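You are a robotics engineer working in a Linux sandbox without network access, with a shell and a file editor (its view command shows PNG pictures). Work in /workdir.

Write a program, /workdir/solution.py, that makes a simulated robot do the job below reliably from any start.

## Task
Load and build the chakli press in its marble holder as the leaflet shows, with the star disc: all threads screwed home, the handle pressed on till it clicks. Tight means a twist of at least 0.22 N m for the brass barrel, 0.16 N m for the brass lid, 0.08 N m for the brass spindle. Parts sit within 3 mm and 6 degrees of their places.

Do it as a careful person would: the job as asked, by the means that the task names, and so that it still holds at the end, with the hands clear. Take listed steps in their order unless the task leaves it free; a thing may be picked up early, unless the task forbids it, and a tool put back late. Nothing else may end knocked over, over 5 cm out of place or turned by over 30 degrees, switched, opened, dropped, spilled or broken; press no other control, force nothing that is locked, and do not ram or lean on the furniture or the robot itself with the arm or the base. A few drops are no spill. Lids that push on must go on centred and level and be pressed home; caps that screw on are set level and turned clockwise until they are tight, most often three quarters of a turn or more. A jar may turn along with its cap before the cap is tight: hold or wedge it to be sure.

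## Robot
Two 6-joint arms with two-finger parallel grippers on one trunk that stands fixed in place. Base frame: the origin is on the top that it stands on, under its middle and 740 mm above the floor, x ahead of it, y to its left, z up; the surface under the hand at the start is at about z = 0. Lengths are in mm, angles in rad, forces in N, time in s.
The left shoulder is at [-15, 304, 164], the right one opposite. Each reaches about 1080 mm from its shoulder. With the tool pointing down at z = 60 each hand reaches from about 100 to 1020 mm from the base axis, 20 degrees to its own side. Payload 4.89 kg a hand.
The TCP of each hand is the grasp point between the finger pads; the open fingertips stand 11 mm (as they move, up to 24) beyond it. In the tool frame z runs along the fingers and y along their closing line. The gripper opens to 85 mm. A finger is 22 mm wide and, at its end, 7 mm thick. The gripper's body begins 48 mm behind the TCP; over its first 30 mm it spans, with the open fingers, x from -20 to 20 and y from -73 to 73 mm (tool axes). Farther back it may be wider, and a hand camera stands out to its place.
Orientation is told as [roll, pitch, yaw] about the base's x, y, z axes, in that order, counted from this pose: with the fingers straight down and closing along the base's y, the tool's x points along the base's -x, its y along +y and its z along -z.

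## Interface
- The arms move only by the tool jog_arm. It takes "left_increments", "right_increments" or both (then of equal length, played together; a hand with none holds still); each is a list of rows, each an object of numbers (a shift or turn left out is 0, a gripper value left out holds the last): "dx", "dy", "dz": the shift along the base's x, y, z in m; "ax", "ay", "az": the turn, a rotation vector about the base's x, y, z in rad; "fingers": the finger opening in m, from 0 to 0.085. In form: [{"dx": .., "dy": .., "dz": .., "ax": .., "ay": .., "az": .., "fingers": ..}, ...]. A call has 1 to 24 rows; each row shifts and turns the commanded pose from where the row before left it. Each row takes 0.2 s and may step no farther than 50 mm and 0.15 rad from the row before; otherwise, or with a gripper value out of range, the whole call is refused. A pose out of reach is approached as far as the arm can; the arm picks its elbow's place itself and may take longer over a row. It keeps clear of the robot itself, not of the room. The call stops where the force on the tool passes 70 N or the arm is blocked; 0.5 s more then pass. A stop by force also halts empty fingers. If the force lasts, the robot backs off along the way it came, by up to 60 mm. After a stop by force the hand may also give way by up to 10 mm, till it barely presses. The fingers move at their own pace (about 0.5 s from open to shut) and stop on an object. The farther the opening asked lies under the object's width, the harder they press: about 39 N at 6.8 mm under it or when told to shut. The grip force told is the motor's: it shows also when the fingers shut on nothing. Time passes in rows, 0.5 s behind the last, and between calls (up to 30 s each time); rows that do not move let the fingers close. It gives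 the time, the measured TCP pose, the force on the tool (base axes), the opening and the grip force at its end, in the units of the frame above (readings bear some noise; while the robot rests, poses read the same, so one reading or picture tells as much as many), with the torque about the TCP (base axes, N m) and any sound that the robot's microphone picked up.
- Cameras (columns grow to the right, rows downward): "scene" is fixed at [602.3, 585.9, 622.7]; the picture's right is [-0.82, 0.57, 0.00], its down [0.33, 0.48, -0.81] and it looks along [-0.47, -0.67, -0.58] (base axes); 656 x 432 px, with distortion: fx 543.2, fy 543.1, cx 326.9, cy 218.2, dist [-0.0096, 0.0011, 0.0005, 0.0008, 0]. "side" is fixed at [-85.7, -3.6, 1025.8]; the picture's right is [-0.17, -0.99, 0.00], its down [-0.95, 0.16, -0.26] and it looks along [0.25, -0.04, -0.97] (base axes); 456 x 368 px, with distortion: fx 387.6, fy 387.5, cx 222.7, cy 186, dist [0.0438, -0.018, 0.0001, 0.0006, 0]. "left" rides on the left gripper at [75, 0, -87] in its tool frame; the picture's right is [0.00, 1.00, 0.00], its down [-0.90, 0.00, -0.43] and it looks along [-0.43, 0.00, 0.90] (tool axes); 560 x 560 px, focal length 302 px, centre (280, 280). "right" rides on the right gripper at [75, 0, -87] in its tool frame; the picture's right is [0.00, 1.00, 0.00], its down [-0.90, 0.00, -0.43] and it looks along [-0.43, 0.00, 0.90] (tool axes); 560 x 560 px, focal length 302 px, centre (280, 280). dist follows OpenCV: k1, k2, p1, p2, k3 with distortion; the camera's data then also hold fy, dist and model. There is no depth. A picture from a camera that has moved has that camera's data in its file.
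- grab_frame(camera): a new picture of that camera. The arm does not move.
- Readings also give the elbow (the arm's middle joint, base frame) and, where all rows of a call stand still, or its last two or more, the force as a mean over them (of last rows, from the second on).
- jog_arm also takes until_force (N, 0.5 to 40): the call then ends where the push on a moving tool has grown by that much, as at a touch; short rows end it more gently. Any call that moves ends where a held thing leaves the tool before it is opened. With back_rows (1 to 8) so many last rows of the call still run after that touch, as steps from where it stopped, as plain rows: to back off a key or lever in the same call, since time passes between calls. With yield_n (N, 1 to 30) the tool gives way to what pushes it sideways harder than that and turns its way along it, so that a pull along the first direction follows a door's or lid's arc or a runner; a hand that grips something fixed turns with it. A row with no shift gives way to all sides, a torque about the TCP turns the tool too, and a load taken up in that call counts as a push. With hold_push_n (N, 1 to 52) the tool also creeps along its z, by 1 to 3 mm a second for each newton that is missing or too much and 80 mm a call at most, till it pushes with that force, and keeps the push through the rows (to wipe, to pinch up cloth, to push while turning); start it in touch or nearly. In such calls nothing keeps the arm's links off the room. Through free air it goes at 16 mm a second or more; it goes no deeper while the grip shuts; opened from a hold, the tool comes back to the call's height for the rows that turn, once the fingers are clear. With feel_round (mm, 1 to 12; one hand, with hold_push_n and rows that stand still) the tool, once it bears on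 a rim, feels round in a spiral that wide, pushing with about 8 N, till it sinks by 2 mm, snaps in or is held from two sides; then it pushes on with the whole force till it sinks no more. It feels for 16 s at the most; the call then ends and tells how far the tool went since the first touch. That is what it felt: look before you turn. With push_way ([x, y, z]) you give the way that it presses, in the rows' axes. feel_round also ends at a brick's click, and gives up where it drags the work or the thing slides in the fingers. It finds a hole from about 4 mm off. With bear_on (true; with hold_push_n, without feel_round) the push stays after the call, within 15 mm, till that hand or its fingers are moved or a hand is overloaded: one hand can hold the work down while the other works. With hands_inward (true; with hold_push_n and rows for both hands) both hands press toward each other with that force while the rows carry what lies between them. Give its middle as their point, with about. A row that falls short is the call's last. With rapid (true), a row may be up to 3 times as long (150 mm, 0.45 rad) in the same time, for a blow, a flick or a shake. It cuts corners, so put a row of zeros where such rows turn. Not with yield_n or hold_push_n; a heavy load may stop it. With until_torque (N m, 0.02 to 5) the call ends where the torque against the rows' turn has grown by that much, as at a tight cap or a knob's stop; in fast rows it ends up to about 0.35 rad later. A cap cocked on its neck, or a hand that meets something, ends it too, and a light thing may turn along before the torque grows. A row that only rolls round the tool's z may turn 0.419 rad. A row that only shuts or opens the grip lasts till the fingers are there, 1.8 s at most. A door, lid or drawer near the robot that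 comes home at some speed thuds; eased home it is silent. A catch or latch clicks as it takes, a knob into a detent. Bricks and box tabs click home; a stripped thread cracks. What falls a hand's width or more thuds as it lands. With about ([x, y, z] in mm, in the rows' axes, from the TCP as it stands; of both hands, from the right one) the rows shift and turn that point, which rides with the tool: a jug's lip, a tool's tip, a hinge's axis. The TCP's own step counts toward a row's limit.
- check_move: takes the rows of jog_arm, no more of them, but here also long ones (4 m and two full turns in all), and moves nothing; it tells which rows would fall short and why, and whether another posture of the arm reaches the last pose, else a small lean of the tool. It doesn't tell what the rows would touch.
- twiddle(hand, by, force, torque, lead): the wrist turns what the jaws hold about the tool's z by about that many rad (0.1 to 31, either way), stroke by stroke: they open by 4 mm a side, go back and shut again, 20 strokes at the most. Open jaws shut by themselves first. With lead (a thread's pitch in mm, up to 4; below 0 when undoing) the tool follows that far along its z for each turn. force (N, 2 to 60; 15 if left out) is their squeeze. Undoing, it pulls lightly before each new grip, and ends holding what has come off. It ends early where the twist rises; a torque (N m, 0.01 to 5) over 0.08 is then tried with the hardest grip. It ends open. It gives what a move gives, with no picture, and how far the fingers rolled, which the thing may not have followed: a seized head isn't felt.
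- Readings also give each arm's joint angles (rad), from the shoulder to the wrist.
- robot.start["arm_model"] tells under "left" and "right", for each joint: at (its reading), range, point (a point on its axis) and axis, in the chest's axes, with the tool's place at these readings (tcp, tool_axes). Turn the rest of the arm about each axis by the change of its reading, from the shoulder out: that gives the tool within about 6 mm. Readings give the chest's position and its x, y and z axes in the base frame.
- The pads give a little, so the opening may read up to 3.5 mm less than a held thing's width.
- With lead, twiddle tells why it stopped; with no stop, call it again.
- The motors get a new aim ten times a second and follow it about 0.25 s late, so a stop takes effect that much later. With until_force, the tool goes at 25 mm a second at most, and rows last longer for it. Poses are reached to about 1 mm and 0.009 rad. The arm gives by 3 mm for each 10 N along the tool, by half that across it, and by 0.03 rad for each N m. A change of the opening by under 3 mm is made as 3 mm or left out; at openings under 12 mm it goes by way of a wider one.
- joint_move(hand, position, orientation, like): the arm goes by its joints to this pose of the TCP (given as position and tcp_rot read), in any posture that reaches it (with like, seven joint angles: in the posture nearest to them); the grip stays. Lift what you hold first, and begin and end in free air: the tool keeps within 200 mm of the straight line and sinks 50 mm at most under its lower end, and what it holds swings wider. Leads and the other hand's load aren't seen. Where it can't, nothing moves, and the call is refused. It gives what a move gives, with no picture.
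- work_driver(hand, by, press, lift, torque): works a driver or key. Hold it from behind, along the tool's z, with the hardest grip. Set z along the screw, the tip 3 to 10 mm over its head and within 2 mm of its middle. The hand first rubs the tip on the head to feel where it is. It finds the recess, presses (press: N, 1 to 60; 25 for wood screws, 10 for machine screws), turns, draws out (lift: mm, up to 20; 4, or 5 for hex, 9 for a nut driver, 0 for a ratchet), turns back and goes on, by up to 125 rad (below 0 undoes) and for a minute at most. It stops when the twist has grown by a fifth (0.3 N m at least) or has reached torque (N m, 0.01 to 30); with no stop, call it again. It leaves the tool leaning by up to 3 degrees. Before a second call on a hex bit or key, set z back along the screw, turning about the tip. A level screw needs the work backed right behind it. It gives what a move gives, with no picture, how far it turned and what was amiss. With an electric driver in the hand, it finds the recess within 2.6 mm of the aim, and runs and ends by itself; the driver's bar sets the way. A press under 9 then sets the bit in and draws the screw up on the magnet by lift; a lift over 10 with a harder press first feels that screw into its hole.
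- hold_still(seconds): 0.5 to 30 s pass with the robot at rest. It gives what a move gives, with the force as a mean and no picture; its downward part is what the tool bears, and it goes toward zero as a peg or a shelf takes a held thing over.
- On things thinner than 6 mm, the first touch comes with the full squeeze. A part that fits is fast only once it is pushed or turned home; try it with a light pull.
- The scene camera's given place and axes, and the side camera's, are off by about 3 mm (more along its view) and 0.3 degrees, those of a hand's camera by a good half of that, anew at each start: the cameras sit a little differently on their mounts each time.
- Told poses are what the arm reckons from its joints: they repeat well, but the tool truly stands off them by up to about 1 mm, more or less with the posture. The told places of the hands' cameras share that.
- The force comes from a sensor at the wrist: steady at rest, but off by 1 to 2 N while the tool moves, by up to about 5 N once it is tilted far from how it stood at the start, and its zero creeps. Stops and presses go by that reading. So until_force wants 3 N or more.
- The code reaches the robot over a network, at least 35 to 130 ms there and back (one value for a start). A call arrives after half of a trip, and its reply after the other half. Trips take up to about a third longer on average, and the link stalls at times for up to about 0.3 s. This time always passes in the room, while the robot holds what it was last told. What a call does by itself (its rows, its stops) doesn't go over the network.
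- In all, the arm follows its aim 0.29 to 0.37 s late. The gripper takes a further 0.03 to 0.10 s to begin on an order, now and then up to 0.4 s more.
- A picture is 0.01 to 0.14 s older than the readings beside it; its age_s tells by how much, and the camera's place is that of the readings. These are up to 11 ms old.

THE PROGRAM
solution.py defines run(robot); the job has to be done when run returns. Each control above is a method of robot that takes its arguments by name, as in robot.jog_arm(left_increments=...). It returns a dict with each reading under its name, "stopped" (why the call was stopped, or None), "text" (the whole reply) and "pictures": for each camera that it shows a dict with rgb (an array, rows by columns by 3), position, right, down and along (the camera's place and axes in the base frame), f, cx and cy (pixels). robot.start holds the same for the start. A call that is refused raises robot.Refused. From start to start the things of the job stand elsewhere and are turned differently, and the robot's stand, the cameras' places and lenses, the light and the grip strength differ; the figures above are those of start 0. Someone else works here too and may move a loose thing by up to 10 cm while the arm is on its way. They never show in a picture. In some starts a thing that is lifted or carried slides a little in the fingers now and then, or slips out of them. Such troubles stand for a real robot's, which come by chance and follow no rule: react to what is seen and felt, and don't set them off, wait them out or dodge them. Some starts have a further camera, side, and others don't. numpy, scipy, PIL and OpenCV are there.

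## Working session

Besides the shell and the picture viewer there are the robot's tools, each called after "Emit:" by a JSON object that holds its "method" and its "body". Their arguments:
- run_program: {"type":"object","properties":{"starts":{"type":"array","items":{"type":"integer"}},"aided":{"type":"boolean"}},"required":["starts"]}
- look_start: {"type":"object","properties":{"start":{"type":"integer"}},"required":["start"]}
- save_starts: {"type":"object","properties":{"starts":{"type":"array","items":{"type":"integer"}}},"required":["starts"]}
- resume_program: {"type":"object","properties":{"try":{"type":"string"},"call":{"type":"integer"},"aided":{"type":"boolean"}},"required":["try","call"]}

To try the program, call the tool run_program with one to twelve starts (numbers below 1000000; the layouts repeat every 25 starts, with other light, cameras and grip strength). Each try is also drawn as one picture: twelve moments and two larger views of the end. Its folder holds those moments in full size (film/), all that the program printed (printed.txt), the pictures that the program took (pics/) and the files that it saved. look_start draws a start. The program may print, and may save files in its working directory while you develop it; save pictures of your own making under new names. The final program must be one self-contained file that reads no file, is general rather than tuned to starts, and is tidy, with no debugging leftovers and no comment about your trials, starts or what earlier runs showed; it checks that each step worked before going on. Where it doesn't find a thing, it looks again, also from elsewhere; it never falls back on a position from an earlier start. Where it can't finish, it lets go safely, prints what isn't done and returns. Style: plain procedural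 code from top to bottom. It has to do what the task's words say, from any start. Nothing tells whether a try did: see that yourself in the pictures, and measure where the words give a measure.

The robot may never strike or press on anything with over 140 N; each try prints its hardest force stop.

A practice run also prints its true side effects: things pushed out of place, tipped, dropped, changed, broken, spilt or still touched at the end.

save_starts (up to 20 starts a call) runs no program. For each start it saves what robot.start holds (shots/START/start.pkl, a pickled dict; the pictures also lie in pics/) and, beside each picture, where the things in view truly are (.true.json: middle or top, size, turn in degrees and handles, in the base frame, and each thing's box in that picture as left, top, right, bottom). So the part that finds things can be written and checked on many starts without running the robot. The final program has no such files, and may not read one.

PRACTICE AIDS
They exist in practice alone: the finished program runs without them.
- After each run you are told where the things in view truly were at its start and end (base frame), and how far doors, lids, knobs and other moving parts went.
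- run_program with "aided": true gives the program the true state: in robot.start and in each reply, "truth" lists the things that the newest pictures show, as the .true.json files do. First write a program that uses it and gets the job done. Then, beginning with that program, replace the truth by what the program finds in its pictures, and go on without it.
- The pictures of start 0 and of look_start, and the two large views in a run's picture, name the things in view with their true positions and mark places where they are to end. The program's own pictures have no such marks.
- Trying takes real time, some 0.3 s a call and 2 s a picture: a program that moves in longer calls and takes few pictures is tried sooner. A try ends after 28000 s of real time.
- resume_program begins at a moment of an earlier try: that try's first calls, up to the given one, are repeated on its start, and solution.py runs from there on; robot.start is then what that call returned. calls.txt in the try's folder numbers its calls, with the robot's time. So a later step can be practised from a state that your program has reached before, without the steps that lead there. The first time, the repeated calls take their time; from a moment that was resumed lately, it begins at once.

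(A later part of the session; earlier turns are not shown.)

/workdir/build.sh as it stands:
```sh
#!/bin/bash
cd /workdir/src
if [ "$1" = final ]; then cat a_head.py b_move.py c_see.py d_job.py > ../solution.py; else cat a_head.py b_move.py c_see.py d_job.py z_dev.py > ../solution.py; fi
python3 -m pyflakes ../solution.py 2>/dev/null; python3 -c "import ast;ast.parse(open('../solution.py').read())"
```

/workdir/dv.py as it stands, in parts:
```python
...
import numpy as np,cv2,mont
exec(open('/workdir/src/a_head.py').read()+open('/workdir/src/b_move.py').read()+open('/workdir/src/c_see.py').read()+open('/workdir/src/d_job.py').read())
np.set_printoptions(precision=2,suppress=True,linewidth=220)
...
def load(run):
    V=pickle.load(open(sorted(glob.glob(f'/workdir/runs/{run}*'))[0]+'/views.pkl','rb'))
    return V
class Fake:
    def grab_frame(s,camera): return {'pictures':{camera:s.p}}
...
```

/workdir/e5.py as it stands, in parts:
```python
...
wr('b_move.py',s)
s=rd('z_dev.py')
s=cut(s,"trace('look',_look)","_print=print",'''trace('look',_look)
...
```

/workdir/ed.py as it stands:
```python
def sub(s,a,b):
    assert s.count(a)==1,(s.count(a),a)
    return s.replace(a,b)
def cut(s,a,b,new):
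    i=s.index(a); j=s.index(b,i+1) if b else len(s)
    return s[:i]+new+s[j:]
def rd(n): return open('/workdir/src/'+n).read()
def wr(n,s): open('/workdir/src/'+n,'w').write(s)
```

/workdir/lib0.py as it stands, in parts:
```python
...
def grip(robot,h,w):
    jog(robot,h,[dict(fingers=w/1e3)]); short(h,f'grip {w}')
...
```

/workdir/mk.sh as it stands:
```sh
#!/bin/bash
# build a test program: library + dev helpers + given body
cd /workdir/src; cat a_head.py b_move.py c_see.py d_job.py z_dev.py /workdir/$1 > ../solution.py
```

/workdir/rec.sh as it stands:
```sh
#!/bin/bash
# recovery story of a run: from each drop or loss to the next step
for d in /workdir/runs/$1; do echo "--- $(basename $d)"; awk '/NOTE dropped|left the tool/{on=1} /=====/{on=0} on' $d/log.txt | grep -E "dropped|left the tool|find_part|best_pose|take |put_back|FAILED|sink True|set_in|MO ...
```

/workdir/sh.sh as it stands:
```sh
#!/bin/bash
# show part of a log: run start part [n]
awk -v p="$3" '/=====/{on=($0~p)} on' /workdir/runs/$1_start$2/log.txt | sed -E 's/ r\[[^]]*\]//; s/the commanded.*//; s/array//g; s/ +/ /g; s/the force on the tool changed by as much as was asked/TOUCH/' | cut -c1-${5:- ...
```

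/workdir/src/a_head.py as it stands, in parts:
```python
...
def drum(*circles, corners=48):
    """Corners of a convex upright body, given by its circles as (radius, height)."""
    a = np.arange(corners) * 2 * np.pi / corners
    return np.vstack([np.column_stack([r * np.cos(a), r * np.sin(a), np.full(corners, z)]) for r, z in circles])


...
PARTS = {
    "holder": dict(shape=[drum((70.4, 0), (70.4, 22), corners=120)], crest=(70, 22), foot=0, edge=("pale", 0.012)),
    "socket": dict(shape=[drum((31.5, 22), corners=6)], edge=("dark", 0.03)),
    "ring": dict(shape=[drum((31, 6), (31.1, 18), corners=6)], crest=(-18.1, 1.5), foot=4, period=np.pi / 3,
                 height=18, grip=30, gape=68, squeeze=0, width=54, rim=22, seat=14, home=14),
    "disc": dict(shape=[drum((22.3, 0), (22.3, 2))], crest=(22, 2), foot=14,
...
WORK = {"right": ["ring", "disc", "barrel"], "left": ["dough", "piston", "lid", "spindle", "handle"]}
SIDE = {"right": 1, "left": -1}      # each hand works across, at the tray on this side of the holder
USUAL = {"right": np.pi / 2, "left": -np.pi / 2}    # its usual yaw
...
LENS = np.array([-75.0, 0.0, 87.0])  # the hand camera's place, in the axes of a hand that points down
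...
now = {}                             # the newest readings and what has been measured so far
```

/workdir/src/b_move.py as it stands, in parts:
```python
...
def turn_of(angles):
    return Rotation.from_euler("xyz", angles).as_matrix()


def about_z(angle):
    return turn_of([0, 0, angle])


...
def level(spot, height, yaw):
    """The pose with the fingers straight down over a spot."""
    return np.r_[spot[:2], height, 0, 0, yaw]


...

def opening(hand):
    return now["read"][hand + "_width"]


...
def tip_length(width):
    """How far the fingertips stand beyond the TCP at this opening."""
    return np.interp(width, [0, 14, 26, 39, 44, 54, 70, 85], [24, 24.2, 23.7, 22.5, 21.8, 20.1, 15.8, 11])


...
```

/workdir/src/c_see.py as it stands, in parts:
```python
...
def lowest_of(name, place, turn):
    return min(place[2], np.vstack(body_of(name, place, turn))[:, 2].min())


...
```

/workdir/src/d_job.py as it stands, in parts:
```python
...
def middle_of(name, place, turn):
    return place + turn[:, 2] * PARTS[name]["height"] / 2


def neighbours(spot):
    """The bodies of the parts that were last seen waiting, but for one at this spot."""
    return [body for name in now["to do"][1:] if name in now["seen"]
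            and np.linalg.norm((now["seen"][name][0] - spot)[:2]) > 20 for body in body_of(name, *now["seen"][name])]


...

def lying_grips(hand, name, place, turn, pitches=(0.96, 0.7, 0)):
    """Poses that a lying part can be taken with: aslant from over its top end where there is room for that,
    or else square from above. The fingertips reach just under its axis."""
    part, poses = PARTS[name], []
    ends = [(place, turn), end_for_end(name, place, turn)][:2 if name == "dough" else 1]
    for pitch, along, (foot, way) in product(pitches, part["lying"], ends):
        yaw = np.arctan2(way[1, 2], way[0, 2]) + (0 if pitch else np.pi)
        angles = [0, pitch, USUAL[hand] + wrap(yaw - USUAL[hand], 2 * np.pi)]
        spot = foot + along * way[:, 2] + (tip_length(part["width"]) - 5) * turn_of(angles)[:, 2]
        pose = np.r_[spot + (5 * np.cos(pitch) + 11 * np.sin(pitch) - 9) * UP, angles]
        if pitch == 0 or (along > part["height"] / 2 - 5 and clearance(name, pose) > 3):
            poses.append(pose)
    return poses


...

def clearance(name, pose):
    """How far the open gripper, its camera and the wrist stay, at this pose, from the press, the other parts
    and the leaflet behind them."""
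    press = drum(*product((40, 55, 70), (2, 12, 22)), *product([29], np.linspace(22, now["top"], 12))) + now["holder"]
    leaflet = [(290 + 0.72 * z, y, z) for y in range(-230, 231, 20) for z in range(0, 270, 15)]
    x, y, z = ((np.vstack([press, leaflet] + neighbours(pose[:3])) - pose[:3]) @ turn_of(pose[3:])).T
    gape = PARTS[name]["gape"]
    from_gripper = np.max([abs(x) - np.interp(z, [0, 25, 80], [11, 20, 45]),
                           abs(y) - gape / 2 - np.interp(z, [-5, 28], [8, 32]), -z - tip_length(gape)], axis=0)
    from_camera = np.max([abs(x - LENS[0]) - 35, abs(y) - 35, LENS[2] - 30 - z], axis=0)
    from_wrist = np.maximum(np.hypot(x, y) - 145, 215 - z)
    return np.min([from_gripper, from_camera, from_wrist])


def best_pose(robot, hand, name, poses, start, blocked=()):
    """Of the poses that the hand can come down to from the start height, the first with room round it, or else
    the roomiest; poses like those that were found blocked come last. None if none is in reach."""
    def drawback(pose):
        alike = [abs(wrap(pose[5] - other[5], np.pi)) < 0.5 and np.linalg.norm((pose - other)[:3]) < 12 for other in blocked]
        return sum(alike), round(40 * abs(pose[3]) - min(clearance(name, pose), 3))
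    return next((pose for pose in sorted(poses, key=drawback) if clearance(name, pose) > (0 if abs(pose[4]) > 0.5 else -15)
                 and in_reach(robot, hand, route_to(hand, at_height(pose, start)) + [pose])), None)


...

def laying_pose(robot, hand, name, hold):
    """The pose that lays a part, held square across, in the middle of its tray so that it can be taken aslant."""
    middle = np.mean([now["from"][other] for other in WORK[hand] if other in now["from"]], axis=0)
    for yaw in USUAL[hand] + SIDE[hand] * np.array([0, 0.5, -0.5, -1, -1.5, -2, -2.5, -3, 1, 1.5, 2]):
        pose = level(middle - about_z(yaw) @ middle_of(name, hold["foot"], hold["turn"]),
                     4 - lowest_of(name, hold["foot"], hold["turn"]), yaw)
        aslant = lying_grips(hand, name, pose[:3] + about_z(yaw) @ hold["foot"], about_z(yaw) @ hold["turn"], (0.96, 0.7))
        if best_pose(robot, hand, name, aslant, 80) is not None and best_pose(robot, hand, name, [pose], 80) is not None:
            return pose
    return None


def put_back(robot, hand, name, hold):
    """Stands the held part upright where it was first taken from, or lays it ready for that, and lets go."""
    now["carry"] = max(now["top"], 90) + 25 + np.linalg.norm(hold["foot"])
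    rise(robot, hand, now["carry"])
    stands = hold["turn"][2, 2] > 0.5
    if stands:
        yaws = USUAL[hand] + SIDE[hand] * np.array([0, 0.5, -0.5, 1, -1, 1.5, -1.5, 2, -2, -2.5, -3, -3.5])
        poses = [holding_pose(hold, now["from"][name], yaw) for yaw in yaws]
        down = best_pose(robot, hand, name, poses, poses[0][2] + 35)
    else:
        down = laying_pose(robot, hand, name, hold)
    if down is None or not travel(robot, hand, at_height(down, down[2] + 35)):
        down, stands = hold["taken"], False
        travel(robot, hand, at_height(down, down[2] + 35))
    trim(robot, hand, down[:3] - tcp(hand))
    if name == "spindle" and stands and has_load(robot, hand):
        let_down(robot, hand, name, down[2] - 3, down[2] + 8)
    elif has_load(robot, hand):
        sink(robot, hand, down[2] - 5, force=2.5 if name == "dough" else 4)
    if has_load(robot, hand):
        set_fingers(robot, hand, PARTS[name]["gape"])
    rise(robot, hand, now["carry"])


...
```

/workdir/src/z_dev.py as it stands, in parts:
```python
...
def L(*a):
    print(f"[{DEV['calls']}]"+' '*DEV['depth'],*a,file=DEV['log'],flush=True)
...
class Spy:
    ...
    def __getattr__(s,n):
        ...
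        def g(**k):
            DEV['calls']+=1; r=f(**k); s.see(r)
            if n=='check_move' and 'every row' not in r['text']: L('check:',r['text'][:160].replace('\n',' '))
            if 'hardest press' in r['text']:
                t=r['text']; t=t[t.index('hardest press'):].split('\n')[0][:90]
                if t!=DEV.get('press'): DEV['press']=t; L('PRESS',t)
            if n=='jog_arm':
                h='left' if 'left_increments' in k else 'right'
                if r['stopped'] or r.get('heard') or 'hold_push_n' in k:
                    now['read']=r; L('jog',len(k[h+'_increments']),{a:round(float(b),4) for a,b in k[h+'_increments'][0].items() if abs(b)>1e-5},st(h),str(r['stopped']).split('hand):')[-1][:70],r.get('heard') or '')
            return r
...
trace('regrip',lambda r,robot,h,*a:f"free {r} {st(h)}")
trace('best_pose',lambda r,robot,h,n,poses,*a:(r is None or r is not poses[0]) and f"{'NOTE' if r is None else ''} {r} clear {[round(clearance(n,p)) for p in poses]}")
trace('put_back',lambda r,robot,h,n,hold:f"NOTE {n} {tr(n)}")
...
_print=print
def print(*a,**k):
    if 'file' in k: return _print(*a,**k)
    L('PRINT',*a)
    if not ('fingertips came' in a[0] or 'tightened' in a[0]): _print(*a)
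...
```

Emit:
{"method": "run_program", "body": {"starts": [59,60,61,62,63,64], "aided": true}}

```text
start 59: the program ran to its end; ended at 1048 s after 772 calls; force stops 0; side effects: none; picture: runs/038_start59/film.png
truly, at the start (base frame, mm): marble holder middle [136.0, 11.0, 11.0], turned -92.0 degrees; brass ring middle [187.0, 266.0, 13.0], turned -89.0 degrees; star disc middle [78.0, 223.0, 15.0], turned -89.0 degrees; chilled dough log middle [197.0, -171.0, 32.0], turned -91.0 degrees; brass piston middle [120.0, -169.0, 16.0], turned -91.0 degrees; brass barrel middle [188.0, 179.0, 47.0], turned -89.0 degrees; brass lid middle [115.0, -259.0, 16.0], turned -91.0 degrees; brass spindle middle [195.0, -264.0, 45.0], turned -91.0 degrees; wooden handle middle [41.0, -215.0, 13.0], turned -91.0 degrees; press leaflet middle [400.0, 6.0, 133.0], turned -92.0 degrees
truly, at the end (base frame, mm): marble holder middle [136.0, 12.0, 11.0], turned -93.0 degrees; brass ring middle [136.0, 12.0, 23.0], turned -95.0 degrees; star disc middle [136.0, 12.0, 18.0], turned -84.0 degrees; chilled dough log middle [136.0, 11.0, 47.0], turned -86.0 degrees; brass piston middle [136.0, 12.0, 87.0], turned -92.0 degrees; brass barrel middle [136.0, 12.0, 61.0], turned 92.0 degrees; brass lid middle [136.0, 12.0, 106.0], turned -88.0 degrees; brass spindle middle [136.0, 12.0, 145.0], turned 75.0 degrees; wooden handle middle [136.0, 12.0, 183.0], turned -92.0 degrees; ribbon disc middle [54.0, 168.0, 15.0], turned -89.0 degrees; press leaflet middle [400.0, 6.0, 133.0], turned -92.0 degrees; disc tray middle [125.0, 224.0, 7.0], turned -89.0 degrees; spindle tray middle [121.0, -217.0, 13.0], turned -91.0 degrees; sev disc middle [53.0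, 278.0, 15.0], turned -89.0 degrees
The press is loaded and built.

start 60: the program ran to its end; ended at 198 s after 166 calls; force stops 0; side effects: none; picture: runs/038_start60/film.png
truly, at the start (base frame, mm): marble holder middle [182.0, 9.0, 11.0], turned -70.0 degrees; brass ring middle [229.0, 273.0, 13.0], turned -86.0 degrees; star disc middle [123.0, 224.0, 15.0], turned -86.0 degrees; chilled dough log middle [264.0, -173.0, 32.0], turned -90.0 degrees; brass piston middle [187.0, -173.0, 16.0], turned -90.0 degrees; brass barrel middle [235.0, 186.0, 47.0], turned -86.0 degrees; brass lid middle [184.0, -263.0, 16.0], turned -90.0 degrees; brass spindle middle [264.0, -266.0, 45.0], turned -90.0 degrees; wooden handle middle [109.0, -222.0, 13.0], turned -90.0 degrees; press leaflet middle [458.0, 7.0, 133.0], turned -87.0 degrees; spindle tray middle [189.0, -221.0, 13.0], turned -90.0 degrees
truly, at the end (base frame, mm): marble holder middle [182.0, 9.0, 11.0], turned -70.0 degrees; brass ring middle [181.0, 9.0, 23.0], turned -71.0 degrees; star disc middle [182.0, 9.0, 18.0], turned -85.0 degrees; chilled dough log middle [264.0, -173.0, 32.0], turned -90.0 degrees; brass piston middle [187.0, -173.0, 16.0], turned -90.0 degrees; brass barrel middle [336.0, 99.0, 22.0], turned 7.0 degrees; brass lid middle [184.0, -263.0, 16.0], turned -90.0 degrees; brass spindle middle [264.0, -266.0, 45.0], turned -90.0 degrees; wooden handle middle [109.0, -222.0, 13.0], turned -90.0 degrees; press leaflet middle [458.0, 7.0, 133.0], turned -87.0 degrees; disc tray middle [170.0, 227.0, 7.0], turned -86.0 degrees; ribbon disc middle [102.0, 168.0, 15.0], turned -86.0 degrees; sev disc middle [95.0, 278.0, 15.0], turned -86.0 degrees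; spindle tray middle [189.0, -221.0, 13.0], turned -90.0 degrees; napkin middle [315.0, 493.0, 20.0], its own corners [[324.0, 507.0, 1.0], [218.0, 437.0, 3.0], [215.0, 533.0, 8.0], [319.0, 468.0, 54.0]], 19% lying open
Stopped at the barrel: it could not be found or gripped. Not done: barrel, dough, piston, lid, spindle, handle.

start 61: the program ran to its end; ended at 815 s after 585 calls; force stops 0; side effects: none; picture: runs/038_start61/film.png
truly, at the start (base frame, mm): marble holder middle [179.0, 2.0, 11.0], turned -109.0 degrees; brass ring middle [220.0, 281.0, 13.0], turned -89.0 degrees; star disc middle [112.0, 237.0, 15.0], turned -89.0 degrees; chilled dough log middle [263.0, -174.0, 32.0], turned -94.0 degrees; brass piston middle [186.0, -169.0, 16.0], turned -94.0 degrees; brass barrel middle [222.0, 194.0, 47.0], turned -89.0 degrees; brass lid middle [176.0, -258.0, 16.0], turned -94.0 degrees; brass spindle middle [256.0, -267.0, 45.0], turned -94.0 degrees; wooden handle middle [105.0, -211.0, 13.0], turned -94.0 degrees; press leaflet middle [481.0, -17.0, 133.0], turned -94.0 degrees; spindle tray middle [184.0, -217.0, 13.0], turned -94.0 degrees
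truly, at the end (base frame, mm): marble holder middle [179.0, 1.0, 11.0], turned -110.0 degrees; brass ring middle [179.0, 1.0, 23.0], turned -112.0 degrees; star disc middle [180.0, 2.0, 18.0], turned -92.0 degrees; chilled dough log middle [178.0, 1.0, 47.0], turned -98.0 degrees; brass piston middle [178.0, 1.0, 87.0], turned -98.0 degrees; brass barrel middle [179.0, 1.0, 61.0], turned 88.0 degrees; brass lid middle [179.0, 1.0, 106.0], turned -97.0 degrees; brass spindle middle [119.0, -85.0, 11.0], turned -96.0 degrees; wooden handle middle [105.0, -211.0, 13.0], turned -94.0 degrees; spindle tray middle [184.0, -217.0, 13.0], turned -94.0 degrees; ribbon disc middle [88.0, 181.0, 15.0], turned -89.0 degrees; press leaflet middle [481.0, -17.0, 133.0], turned -94.0 degrees; disc tray middle [159.0, 238.0, 7.0], turned -89.0 degrees; sev disc middle [86.0, 291.0, 15.0], turned -89.0 degrees
Stopped at the spindle: it could not be found or gripped. Not done: spindle, handle.

start 62: the program ran to its end; ended at 993 s after 739 calls; force stops 0; side effects: none; picture: runs/038_start62/film.png
truly, at the start (base frame, mm): marble holder middle [151.0, -10.0, 11.0], turned -100.0 degrees; brass ring middle [166.0, 287.0, 13.0], turned -84.0 degrees; star disc middle [62.0, 234.0, 15.0], turned -84.0 degrees; chilled dough log middle [196.0, -185.0, 32.0], turned -87.0 degrees; brass piston middle [120.0, -190.0, 16.0], turned -87.0 degrees; brass barrel middle [175.0, 200.0, 47.0], turned -84.0 degrees; brass lid middle [122.0, -280.0, 16.0], turned -87.0 degrees; brass spindle middle [202.0, -278.0, 45.0], turned -87.0 degrees; wooden handle middle [45.0, -242.0, 13.0], turned -87.0 degrees; press leaflet middle [421.0, -19.0, 133.0], turned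 -85.0 degrees; spindle tray middle [124.0, -237.0, 13.0], turned -87.0 degrees
truly, at the end (base frame, mm): marble holder middle [151.0, -9.0, 11.0], turned -101.0 degrees; brass ring middle [151.0, -9.0, 23.0], turned -103.0 degrees; star disc middle [151.0, -9.0, 18.0], turned -87.0 degrees; chilled dough log middle [151.0, -8.0, 47.0], turned -78.0 degrees; brass piston middle [151.0, -9.0, 87.0], turned -86.0 degrees; brass barrel middle [151.0, -9.0, 61.0], turned -47.0 degrees; brass lid middle [151.0, -9.0, 106.0], turned -48.0 degrees; brass spindle middle [203.0, -309.0, 30.0], turned -19.0 degrees; wooden handle middle [42.0, -251.0, 13.0], turned -86.0 degrees; spindle tray middle [123.0, -242.0, 13.0], turned -86.0 degrees; press leaflet middle [421.0, -19.0, 133.0], turned -85.0 degrees
Stopped at the spindle: it could not be found or gripped. Not done: spindle, handle.

start 63: the program ran to its end; ended at 650 s after 491 calls; force stops 0; side effects: none; picture: runs/038_start63/film.png
truly, at the start (base frame, mm): marble holder middle [143.0, 15.0, 11.0], turned -103.0 degrees; brass ring middle [183.0, 269.0, 13.0], turned -92.0 degrees; star disc middle [72.0, 231.0, 15.0], turned -92.0 degrees; chilled dough log middle [197.0, -171.0, 32.0], turned -84.0 degrees; brass piston middle [120.0, -178.0, 16.0], turned -84.0 degrees; brass barrel middle [180.0, 182.0, 47.0], turned -92.0 degrees; brass lid middle [126.0, -268.0, 16.0], turned -84.0 degrees; brass spindle middle [206.0, -263.0, 45.0], turned -84.0 degrees; wooden handle middle [47.0, -233.0, 13.0], turned -84.0 degrees; press leaflet middle [430.0, -25.0, 133.0], turned -91.0 degrees; spindle tray middle [127.0, -226.0, 13.0], turned -84.0 degrees
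truly, at the end (base frame, mm): marble holder middle [143.0, 15.0, 11.0], turned -104.0 degrees; brass ring middle [143.0, 15.0, 23.0], turned -106.0 degrees; star disc middle [142.0, 16.0, 18.0], turned -94.0 degrees; chilled dough log middle [143.0, 15.0, 47.0], turned -78.0 degrees; brass piston middle [142.0, 15.0, 87.0], turned -80.0 degrees; brass barrel middle [143.0, 15.0, 61.0], turned -107.0 degrees; brass lid middle [143.0, 15.0, 106.0], turned -87.0 degrees; brass spindle middle [218.0, -307.0, 21.0], turned 100.0 degrees; wooden handle middle [47.0, -233.0, 13.0], turned -84.0 degrees; spindle tray middle [127.0, -226.0, 13.0], turned -84.0 degrees; press leaflet middle [430.0, -25.0, 133.0], turned -91.0 degrees
Stopped at the spindle: it could not be found or gripped. Not done: spindle, handle.

start 64: the program ran to its end; ended at 616 s after 463 calls; force stops 0; side effects: none; picture: runs/038_start64/film.png
truly, at the start (base frame, mm): marble holder middle [178.0, 9.0, 11.0], turned -89.0 degrees; brass ring middle [219.0, 265.0, 13.0], turned -86.0 degrees; star disc middle [113.0, 216.0, 15.0], turned -86.0 degrees; chilled dough log middle [236.0, -179.0, 32.0], turned -87.0 degrees; brass piston middle [159.0, -183.0, 16.0], turned -87.0 degrees; brass barrel middle [224.0, 178.0, 47.0], turned -86.0 degrees; brass lid middle [161.0, -273.0, 16.0], turned -87.0 degrees; brass spindle middle [241.0, -272.0, 45.0], turned -87.0 degrees; wooden handle middle [83.0, -235.0, 13.0], turned -87.0 degrees; press leaflet middle [462.0, 1.0, 133.0], turned -88.0 degrees; spindle tray middle [163.0, -231.0, 13.0], turned -87.0 degrees
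truly, at the end (base frame, mm): marble holder middle [178.0, 8.0, 11.0], turned -89.0 degrees; brass ring middle [178.0, 8.0, 23.0], turned -91.0 degrees; star disc middle [178.0, 6.0, 18.0], turned -93.0 degrees; chilled dough log middle [241.0, -185.0, 23.0], turned 60.0 degrees; brass piston middle [159.0, -183.0, 16.0], turned -87.0 degrees; brass barrel middle [178.0, 8.0, 61.0], turned -95.0 degrees; brass lid middle [161.0, -273.0, 16.0], turned -87.0 degrees; brass spindle middle [241.0, -272.0, 45.0], turned -87.0 degrees; wooden handle middle [83.0, -235.0, 13.0], turned -87.0 degrees; spindle tray middle [163.0, -231.0, 13.0], turned -87.0 degrees; press leaflet middle [462.0, 1.0, 133.0], turned -88.0 degrees; ribbon disc middle [91.0, 159.0, 15.0], turned -86.0 degrees
Stopped at the dough: it could not be set in its place. Not done: dough, piston, lid, spindle, handle.
```

```bash
cd /workdir && grep -h PRESS runs/038*/log.txt | head -3; ./rec.sh '038_start6[01]' 60 125 | grep -E "^---|dropped|None|find_part.*off|Stopped" ; for s in 62 63; do ./sh.sh 038 $s spindle 400 | grep -E "dropped|left the tool|find_part|best_pose|take |put_back|FAILED|sink True|jog 8|MOVED" | sed -E 's/ F\[[^]]*\] T\[[^]]*\]//; s/clear .*//; s/\.0([],])/\1/g; s/yaw [-0-9.]+ //' | cut -c1-130 | head -24; echo; done;  ./sh.sh 038 64 dough 400 | grep -E "dropped|find_part|best_pose|take |put_back|FAILED|sink True|MOVED" | sed -E 's/ F\[[^]]*\] T\[[^]]*\]//; s/clear .*//; s/\.0([],])/\1/g; s/yaw [-0-9.]+ //' | cut -c1-130 | head -14
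```

```text
[344]   PRESS hardest press of base, trunk or arm so far: 39 N
[346]   PRESS hardest press of base, trunk or arm so far: 46 N
[347]   PRESS hardest press of base, trunk or arm so far: 57 N
--- 038_start60
[105] NOTE dropped barrel ([336, 99, 22], 7, 90, [-9, 53])
[120] best_pose NOTE None 
[131] best_pose NOTE None 
[142] best_pose NOTE None 
[153] best_pose NOTE None 
[164] best_pose NOTE None 
[164] take barrel None p[275.8, 112.8, 134.8] w62.0 g0.1 TRUE (([ -13.92, -60. , -155.39]), 90)
[166] PRINT Stopped at the barrel: it could not be found or gripped. Not done: barrel, dough, piston, lid, spindle, handle.
--- 038_start61
[102] NOTE dropped barrel ([199, 96, 35], -70, 70, [-3, 74])
[296] NOTE dropped dough ([263, -176, 32], -96, 0, [4, 60])
[480] NOTE dropped spindle ([119, -85, 11], -96, 83, [-8, 30])
[583] take spindle None p[142.3, -88.7, 44.1] w38.0 g0.0 TRUE (([ 23.6 , -1.67, -74.05]), 83)
[585] PRINT Stopped at the spindle: it could not be found or gripped. Not done: spindle, handle.
[482] find_part spindle [201.3, -276.9, 45] TRUE ([202, -278, 45], -87, 0, [4, 86])
[491] take spindle (([ 0.41, -0. , -75.9 ]), 1.564) p[201.3, -276.9, 79.9] w25.5 g29.2 TRUE (([ 1.28, 0.62, -75.9 ]), 0)
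[496] NOTE dropped spindle ([148, -183, 15], -116, 83, [-8, 38])
[512] find_part spindle [147.8, -182.1, 15.2] axis [-0.83 0.53 0.16] tilt 81 TRUE ([148, -183, 15], -116, 83, [-8, 38])
[515] best_pose [ 127.89 -169.3 33.74 0. 0. -0.57] 
[520] sink True to 33.7 p[128.1, -169.4, 36.3] w38.0 g0.2
[521] !!MOVED wooden handle [45, -242, 13] -87.0 -> [41, -251, 13] -86.0 0 [4, 22]
[521] !!MOVED spindle tray [124, -237, 13] -87.0 -> [122, -242, 13] -86.0 0 [0, 26]
[521] take spindle (([ 63.69, -0. , -28.5 ]), -2.251) p[128.4, -169.4, 37.2] w26.0 g29.0 TRUE (([ 25.23, -1.09, -63.2 ]), 83)
[526] best_pose NOTE None 
[536] sink True to 33.1 p[169.7, -212.2, 37.6] w25.5 g29.1
[541] put_back NOTE spindle ([162, -236, 14], 171, 83, [-6, 35])
[553] find_part spindle [160.9, -235.7, 14.5] axis [0.53 0.83 0.18] tilt 80 TRUE ([162, -236, 14], 171, 83, [-6, 35])
[560] take spindle (([ 64.12, -0. , -26.41]), -3.136) p[174.3, -216, 33.6] w25.2 g29.3 TRUE (([ 23.44, 0.48, -60.65]), 83)
[573] sink True to 31.0 p[158.8, -208.1, 33.7] w25.2 g28.8
[578] put_back NOTE spindle ([159, -232, 14], -155, 83, [-6, 35])
[590] find_part spindle [158.5, -231.5, 15.3] axis [-0. 0.99 0.17] tilt 80 TRUE ([159, -232, 14], -155, 83, [-6, 35])
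[592] best_pose [ 158.46 -207.81 34.11 0. 0. -1.57] 
[598] take spindle (([ 64.07, 0. , -24.83]), 2.396) p[158.2, -207.8, 33.2] w25.2 g29.0 TRUE (([ 24.2 , 0.83, -60.2 ]), 83)
[603] best_pose NOTE None 
[612] sink True to 29.4 p[170.5, -211.5, 33.2] w25.2 g28.9
[617] put_back NOTE spindle ([160, -233, 14], 176, 83, [-6, 35])
[629] find_part spindle [158.7, -232.2, 14.8] axis [0.46 0.87 0.17] tilt 80 TRUE ([160, -233, 14], 176, 83, [-6, 35])
[637] take spindle (([-40.42, 0. , -70.62]), -0.295) p[176, -200.4, 35.3] w25.2 g28.4 TRUE (([-14.2 , -0.23, -81.05]), 83)

[393] find_part spindle [206.6, -264, 45] TRUE ([206, -263, 45], -84, 0, [4, 86])
[401] take spindle (([ -0.3, -0. , -75.7]), 1.569) p[207.1, -264.4, 79.7] w25.6 g40.2 TRUE (([ -1.33, -0.1 , -75.7 ]), 1)
[406] NOTE dropped spindle ([218, -307, 21], 100, 108, [-4, 46])
[422] find_part spindle [218.2, -307.9, 21] axis [ 0.04 -0.95 -0.32] tilt 109 TRUE ([218, -307, 21], 100, 108, [-4, 46])
[425] best_pose NOTE None 
[438] find_part spindle [218, -308.3, 20.9] axis [ 0.04 -0.94 -0.33] tilt 109 TRUE ([218, -307, 21], 100, 108, [-4, 46])
[441] best_pose NOTE None 
[454] find_part spindle [218.1, -308.1, 21.2] axis [ 0.04 -0.94 -0.33] tilt 109 TRUE ([218, -307, 21], 100, 108, [-4, 46])
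[457] best_pose NOTE None 
[470] find_part spindle [218.2, -308.2, 20] axis [ 0.04 -0.95 -0.32] tilt 109 TRUE ([218, -307, 21], 100, 108, [-4, 46])
[473] best_pose NOTE None 
[486] find_part spindle [218.3, -308, 20.6] axis [ 0.04 -0.95 -0.32] tilt 109 TRUE ([218, -307, 21], 100, 108, [-4, 46])
[489] best_pose NOTE None 
[489] take spindle None p[160.3, -327, 134.9] w38.2 g0.1 TRUE (([ -19.78, 57.78, -154.9 ]), 108)

[209] find_part dough [234.4, -177, 32] TRUE ([236, -179, 32], -87, 0, [4, 60])
[220] take dough (([ -1.21, -0. , -64.29]), 1.574) p[234.7, -177.9, 68.3] w35.9 g1.3 TRUE (([ 0.92, 0.3 , -64.31]), 0)
[225] NOTE dropped dough ([222, -201, 23], 3, 90, [0, 46])
[241] find_part dough [221.2, -199.3, 24.1] axis [ 0.06 -1. -0. ] tilt 90 TRUE ([222, -201, 23], 3, 90, [0, 46])
[244] best_pose [ 221.06 -196.26 37.98 0. 0. -1.51] 
[258] take dough (([ 30.26, -0. , -13.97]), -1.653) p[221.2, -197, 38] w35.1 g1.1 TRUE (([ 4.04, 0.56, -43. ]), 90)
[271] sink True to 32.1 p[234.3, -175, 37.3] w35.1 g0.9
[276] put_back NOTE dough ([235, -179, 23], 0, 90, [0, 46])
[288] find_part dough [233.8, -177.5, 24.2] axis [ 0.01 -1. -0.01] tilt 91 TRUE ([235, -179, 23], 0, 90, [0, 46])
[291] best_pose [ 233.77 -174.52 38.09 0. 0. -1.56] 
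[300] take dough (([ 31.05, 0. , -14.56]), 1.683) p[233.5, -174.5, 38.6] w35.5 g1.0 TRUE (([ 5.54, 0.5 , -43.59]), 90)
[305] best_pose NOTE None 
[305] best_pose NOTE None 
[306] best_pose NOTE None 
```

```bash
cd /workdir && grep -c PRESS runs/038*/log.txt; f=$(grep -l PRESS runs/038*/log.txt | head -1); grep -B9 -A6 -m1 PRESS $f | grep -v sightings | sed -E 's/ F\[[^]]*\] T\[[^]]*\]//; s/array//g; s/ +/ /g' | cut -c1-170; ./sh.sh 038 62 spindle 400 | grep -E "dropped|left the tool|find_part|best_pose|take |put_back|FAILED|sink True|jog 8|MOVED" | sed -E 's/ F\[[^]]*\] T\[[^]]*\]//; s/clear .*//; s/\.0([],])/\1/g; s/yaw [-0-9.]+ //' | cut -c1-130 | sed -n 25,36p
```

```text
runs/038_start59/log.txt:0
runs/038_start60/log.txt:0
runs/038_start61/log.txt:0
runs/038_start62/log.txt:0
runs/038_start63/log.txt:0
runs/038_start64/log.txt:5
[308] best_pose [ 222.21 -169.2 38.91 0. 0.7 -3.71] clear [5, 18]
[316] jog 17 {'dz': -0.001} p[231.6, -176.0, 37.4] r[0.002, -0.005, -0.566] w35.5 g1.2 the force on the tool changed by as much as was asked; the commanded 
[316] sink True to 32.7 p[231.6, -176.0, 37.4] r[0.002, -0.005, -0.566] w35.5 g1.2
[321] put_back NOTE dough ([236.0, -179.0, 23.0], 58.0, 90, [0.0, 46.0])
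[333] find_part dough [235.1, -177.4, 24.0] yaw 58.5 axis [ 0.85 -0.53 -0. ] tilt 90 TRUE ([236.0, -179.0, 23.0], 58.0, 90, [0.0, 46.0])
[334] check: left hand would fall short: row 6, 7, 8, 9, 10, 11, 12 (row 6: the arm would meet the robot's body; short by 8.0 mm and 0.384 rad; another posture of the arm
[335] best_pose [ 222.83 -169.73 39.59 0. 0.7 -3.7 ] clear [6, 19, 6, 20]
[344] PRESS hardest press of base, trunk or arm so far: 39 N
[346] PRESS hardest press of base, trunk or arm so far: 46 N
[347] PRESS hardest press of base, trunk or arm so far: 57 N
[347] sink False to 39.6 p[223.8, -171.2, 39.9] r[0.012, 0.707, 2.592] w56.2 g0.2
[348] PRESS hardest press of base, trunk or arm so far: 58 N
[351] take dough (([-21.46, -0. , -37.99]), -0.356) p[223.8, -171.1, 39.1] r[0.005, 0.703, 2.588] w35.9 g0.8 TRUE (([ -1.33, -0.33, -50.23]), 90)
[357] check: left hand would fall short: row 7, 8, 9 (row 7: the arm would meet the robot's body; short by 10.0 mm and 0.0 rad; no clear posture reaches the last pose fro
[650] sink True to 81.2 p[201.7, -262.5, 106.4] w25.2 g29.5
[651] jog 8 {} p[201.7, -262.3, 106.3] w25.2 g28.7 None 
[652] jog 8 {} p[200.1, -259.9, 105.2] w25.2 g28.9 None 
[653] jog 8 {} p[199.9, -260.7, 105.4] w25.2 g29.0 None 
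[658] put_back NOTE spindle ([203, -309, 30], -19, 98, [8, 51])
[670] find_part spindle [202.1, -308.1, 29.7] axis [ 0.2 -0.97 -0.16] tilt 99 TRUE ([203, -309, 30], -19, 98, [8, 51])
[673] best_pose NOTE None 
[686] find_part spindle [202.1, -308, 29.4] axis [ 0.2 -0.97 -0.16] tilt 99 TRUE ([203, -309, 30], -19, 98, [8, 51])
[689] best_pose NOTE None 
[702] find_part spindle [202, -308.1, 30] axis [ 0.2 -0.96 -0.17] tilt 100 TRUE ([203, -309, 30], -19, 98, [8, 51])
[705] best_pose NOTE None 
[718] find_part spindle [202.1, -308, 29.4] axis [ 0.2 -0.97 -0.17] tilt 100 TRUE ([203, -309, 30], -19, 98, [8, 51])
```

```bash
cd /workdir && cat > tb.py <<'E'
def _run(robot):
    r=robot.grab_frame(camera='scene'); cv2.imwrite('sc.png',np.asarray(r['pictures']['scene']['rgb'])[:,:,::-1])
    now['read']=robot.start
    _print(robot.start['text'][:900])
E
./mk.sh tb.py; python3 - <<'E'
import pickle,glob,numpy as np
s=pickle.load(open(sorted(glob.glob('/workdir/shots/*/start.pkl'))[0],'rb'))
m=s['arm_model']['left']
print({k:v for k,v in m.items() if k!='joints'})
for j in m.get('joints',[]): print(j)
E
```

```text
{'at': [0.57072, 0.21066, 0.0, 1.46468, 1.67552, 1.57062, 0.57125], 'range': [[-2.96706, 2.96706], [-1.65806, 1.95477], [0.0, 0.0], [0.03491, 2.86234], [-1.15192, 4.76475], [-2.96706, 2.96706], [-3.05433, 3.05433]], 'point': [[60.0, 420.0, 0.0], [-14.5, 303.9, 0.0], [-14.5, 303.9, 0.0], [131.0, 366.1, 415.6], [459.1, 155.5, 374.7], [390.5, 48.6, 374.7], [474.7, -5.4, 274.7]], 'axis': [[0.0, 0.0, -1.0], [0.5402, 0.8416, 0.0], [0.0, 0.0, 0.0], [0.5402, 0.8416, 0.0], [-0.5402, -0.8416, 0.0], [0.8416, -0.5402, 0.0002], [-0.0001, 0.0002, 1.0]], 'slides': [False, False, False, False, False, False, False], 'tcp': [474.7, -5.4, 132.7], 'tool_axes': [[-1.0, -0.0006, -0.0001],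 [-0.0006, 1.0, -0.0002], [0.0001, -0.0002, -1.0]]}
```

Emit:
{"method": "resume_program", "body": {"try": "038_start64", "call": 347, "aided": true}}

```text
start 64: the program ran to its end; ended at 459 s after 1 calls; force stops 0; side effects: press barrel is still touched; picture: runs/039_start64/film.png
truly, at the start (base frame, mm): marble holder middle [178.0, 9.0, 11.0], turned -89.0 degrees; brass ring middle [219.0, 265.0, 13.0], turned -86.0 degrees; star disc middle [113.0, 216.0, 15.0], turned -86.0 degrees; chilled dough log middle [236.0, -179.0, 32.0], turned -87.0 degrees; brass piston middle [159.0, -183.0, 16.0], turned -87.0 degrees; brass barrel middle [224.0, 178.0, 47.0], turned -86.0 degrees; brass lid middle [161.0, -273.0, 16.0], turned -87.0 degrees; brass spindle middle [241.0, -272.0, 45.0], turned -87.0 degrees; wooden handle middle [83.0, -235.0, 13.0], turned -87.0 degrees; press leaflet middle [462.0, 1.0, 133.0], turned -88.0 degrees; spindle tray middle [163.0, -231.0, 13.0], turned -87.0 degrees
truly, at the end (base frame, mm): marble holder middle [178.0, 9.0, 11.0], turned -89.0 degrees; brass ring middle [178.0, 9.0, 23.0], turned -91.0 degrees; star disc middle [178.0, 7.0, 18.0], turned -94.0 degrees; chilled dough log middle [236.0, -179.0, 23.0], turned 58.0 degrees; brass piston middle [159.0, -183.0, 16.0], turned -87.0 degrees; brass barrel middle [178.0, 9.0, 61.0], turned -95.0 degrees; brass lid middle [161.0, -273.0, 16.0], turned -87.0 degrees; brass spindle middle [241.0, -272.0, 45.0], turned -87.0 degrees; wooden handle middle [83.0, -235.0, 13.0], turned -87.0 degrees; spindle tray middle [163.0, -231.0, 13.0], turned -87.0 degrees; press leaflet middle [462.0, 1.0, 133.0], turned -88.0 degrees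; ribbon disc middle [91.0, 159.0, 15.0], turned -86.0 degrees; disc tray middle [159.0, 219.0, 7.0], turned -86.0 degrees
clock: 458.8
left_position: [223.8, -171.2, 40.0]
left_tcp_rot: [0.012, 0.707, 2.592]
left_ft_force: [0.2, -0.8, -1.2]
left_wrist_torque: [0.02, -0.07, 0.05]
left_width: 56.2
left_grip_force: 0.0
left_joint angles: [1.243, 0.579, 0.0, 2.103, 3.271, 1.988, -2.581]
left_elbow: [128.0, 198.0, 519.8]
right_position: [79.4, -137.6, 660.4]
right_tcp_rot: [0.003, 0.0, 1.002]
right_ft_force: [0.3, 0.2, 0.4]
right_wrist_torque: [-0.04, 0.03, 0.0]
right_width: 35.5
right_grip_force: 0.1
right_joint angles: [1.005, -0.182, 0.0, 0.796, 0.614, 1.567, 0.005]
right_elbow: [13.0, -481.1, 582.1]
left joints allow a turn about the tool's z of: [0.349, -5.585]
the left forearm leant on something, up to 57 N
chest position: [0.2, 0.1, 164.0]
chest axes: [[1.0, 0.0, 0.0004], [0.0, 1.0, 0.0], [-0.0004, 0.0, 1.0]]
hardest press of base, trunk or arm so far: 57 N
```

```bash
cd /workdir && python3 - <<'E'
from ed import *
s=rd('b_move.py')
s=sub(s,'''def opening(hand):''','''def wrist_joints(hand, pose):
    """The middles of the arm's last three joints at a pose."""
    up = turn_of(pose[3:])[:, 2]
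    last = pose[:3] + 242 * up
    x, y = last[:2] - [60, -420 * SIDE[hand]]
    across = about_z(np.arctan2(y, x) - SIDE[hand] * np.arccos(max(-134 / np.hypot(x, y), -1)))[:, 0]
    back = SIDE[hand] * np.cross(across, up)
    middle = last + 100 * back / np.linalg.norm(back)
    return last, middle, middle + 127 * across


def opening(hand):''')
wr('b_move.py',s)
s=rd('d_job.py')
s=cut(s,"def clearance(","def best_pose(",'''def clearance(hand, name, pose):
    """How far the open gripper, its camera and the wrist stay, at this pose, from the press, the other parts
    and the leaflet that slopes up behind them."""
    press = drum(*product((40, 55, 70), (2, 12, 22)), *product([29], np.linspace(22, now["top"], 12)))
    leaflet = [(145 + 0.72 * z, y, z) for y in range(-240, 241, 20) for z in range(0, 270, 15)]
    things = np.vstack([np.vstack([press, leaflet]) + now["holder"]] + neighbours(pose[:3]))
    x, y, z = ((things - pose[:3]) @ turn_of(pose[3:])).T
    gape = PARTS[name]["gape"]
    from_gripper = np.max([abs(x) - np.interp(z, [0, 25, 80], [11, 20, 45]),
                           abs(y) - gape / 2 - np.interp(z, [-5, 28], [8, 32]), -z - tip_length(gape)], axis=0)
    from_camera = np.max([abs(x - LENS[0]) - 35, abs(y) - 35, LENS[2] - 30 - z], axis=0)
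    from_wrist = [np.linalg.norm(things - joint, axis=1) - 85 for joint in wrist_joints(hand, pose)]
    return np.min([from_gripper, from_camera] + from_wrist)


''')
s=s.replace("clearance(name, pose)","clearance(hand, name, pose)")
s=cut(s,"def laying_pose(","def put_back(",'''def laying_pose(robot, hand, name, hold):
    """The pose that lays a part, held square across, in the middle of its tray so that it can be taken aslant."""
    middle = np.mean([now["from"][other] for other in WORK[hand] if other in now["from"]], axis=0)
    for room, turn in product((20, 6), (0, 0.5, -0.5, -1, -1.5, -2, -2.5, -3, 1, 1.5, 2)):
        yaw = USUAL[hand] + SIDE[hand] * turn
        pose = level(middle - about_z(yaw) @ middle_of(name, hold["foot"], hold["turn"]),
                     4 - lowest_of(name, hold["foot"], hold["turn"]), yaw)
        laid = pose[:3] + about_z(yaw) @ hold["foot"], about_z(yaw) @ hold["turn"]
        aslant = [grip for grip in lying_grips(hand, name, *laid) if grip[4] and clearance(hand, name, grip) > room]
        if all(best_pose(robot, hand, name, poses, 80) is not None for poses in (aslant, [pose])):
            return pose
    return None


''')
s=sub(s,"def lying_grips(hand, name, place, turn, pitches=(0.96, 0.7, 0)):","def lying_grips(hand, name, place, turn):")
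s=sub(s,"product(pitches, part","product((0.96, 0.7, 0), part")
wr('d_job.py',s)
s=rd('z_dev.py')
s=s.replace("round(clearance(n,p))","round(clearance(h,n,p))")
s=sub(s,"(r is None or r is not poses[0]) and","len(poses)>0 and (r is None or r is not poses[0]) and")
s=sub(s,"            if 'hardest press' in r['text']:","            if 'leant on' in r['text']: L('PRESS',[l for l in r['text'].split('\\n') if 'leant on' in l])\n            if 'hardest press' in r['text']:")
wr('z_dev.py',s)
E
python3 - <<'E'
from dv import *
s=pickle.load(open(sorted(glob.glob('/workdir/shots/*/start.pkl'))[0],'rb'))
for h in SIDE:
    m=s['arm_model'][h]; print(np.array(m['point'])[[0,6,5,4]].tolist()); print(np.array(wrist_joints(h,np.r_[m['tcp'],0,0,0])).round(1).tolist())
now.update(holder=np.array([178,9,0.]),top=104,seen={},**{'to do':[]})
p=np.array([223.8,-171.2,40,0.012,0.707,2.592]); print(np.array(wrist_joints('left',p)),clearance('left','dough',p))
now.update(holder=np.array([145,22,0.]),top=118)
p=np.array([198.5,-246.8,144.4,0.01,1.01,1.53]); print(np.array(wrist_joints('left',p)),clearance('left','spindle',p))
E
```

```text
[[60.0, -420.0, 0.0], [389.4, -404.0, 249.7], [296.1, -367.8, 349.6], [250.2, -486.2, 349.6]]
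[[389.5, -404.0, 349.6], [296.3, -367.9, 349.6], [250.4, -486.3, 349.6]]
[[60.0, 420.0, 0.0], [474.7, -5.4, 274.7], [390.5, 48.6, 374.7], [459.1, 155.5, 374.7]]
[[474.7, -5.4, 374.7], [390.5, 48.6, 374.7], [459.1, 155.5, 374.7]]
[[ 91.28 -86.62 223.98]
 [ 64.43  -7.91 168.45]
 [184.62  33.1  168.45]] -20.420952700123365
[[209.28 -42.15 273.1 ]
 [174.8    9.12 194.47]
 [280.19  79.99 194.47]] -8.450385401623535
```

```bash
cd /workdir && ./build.sh
```

```text
(no output)
```

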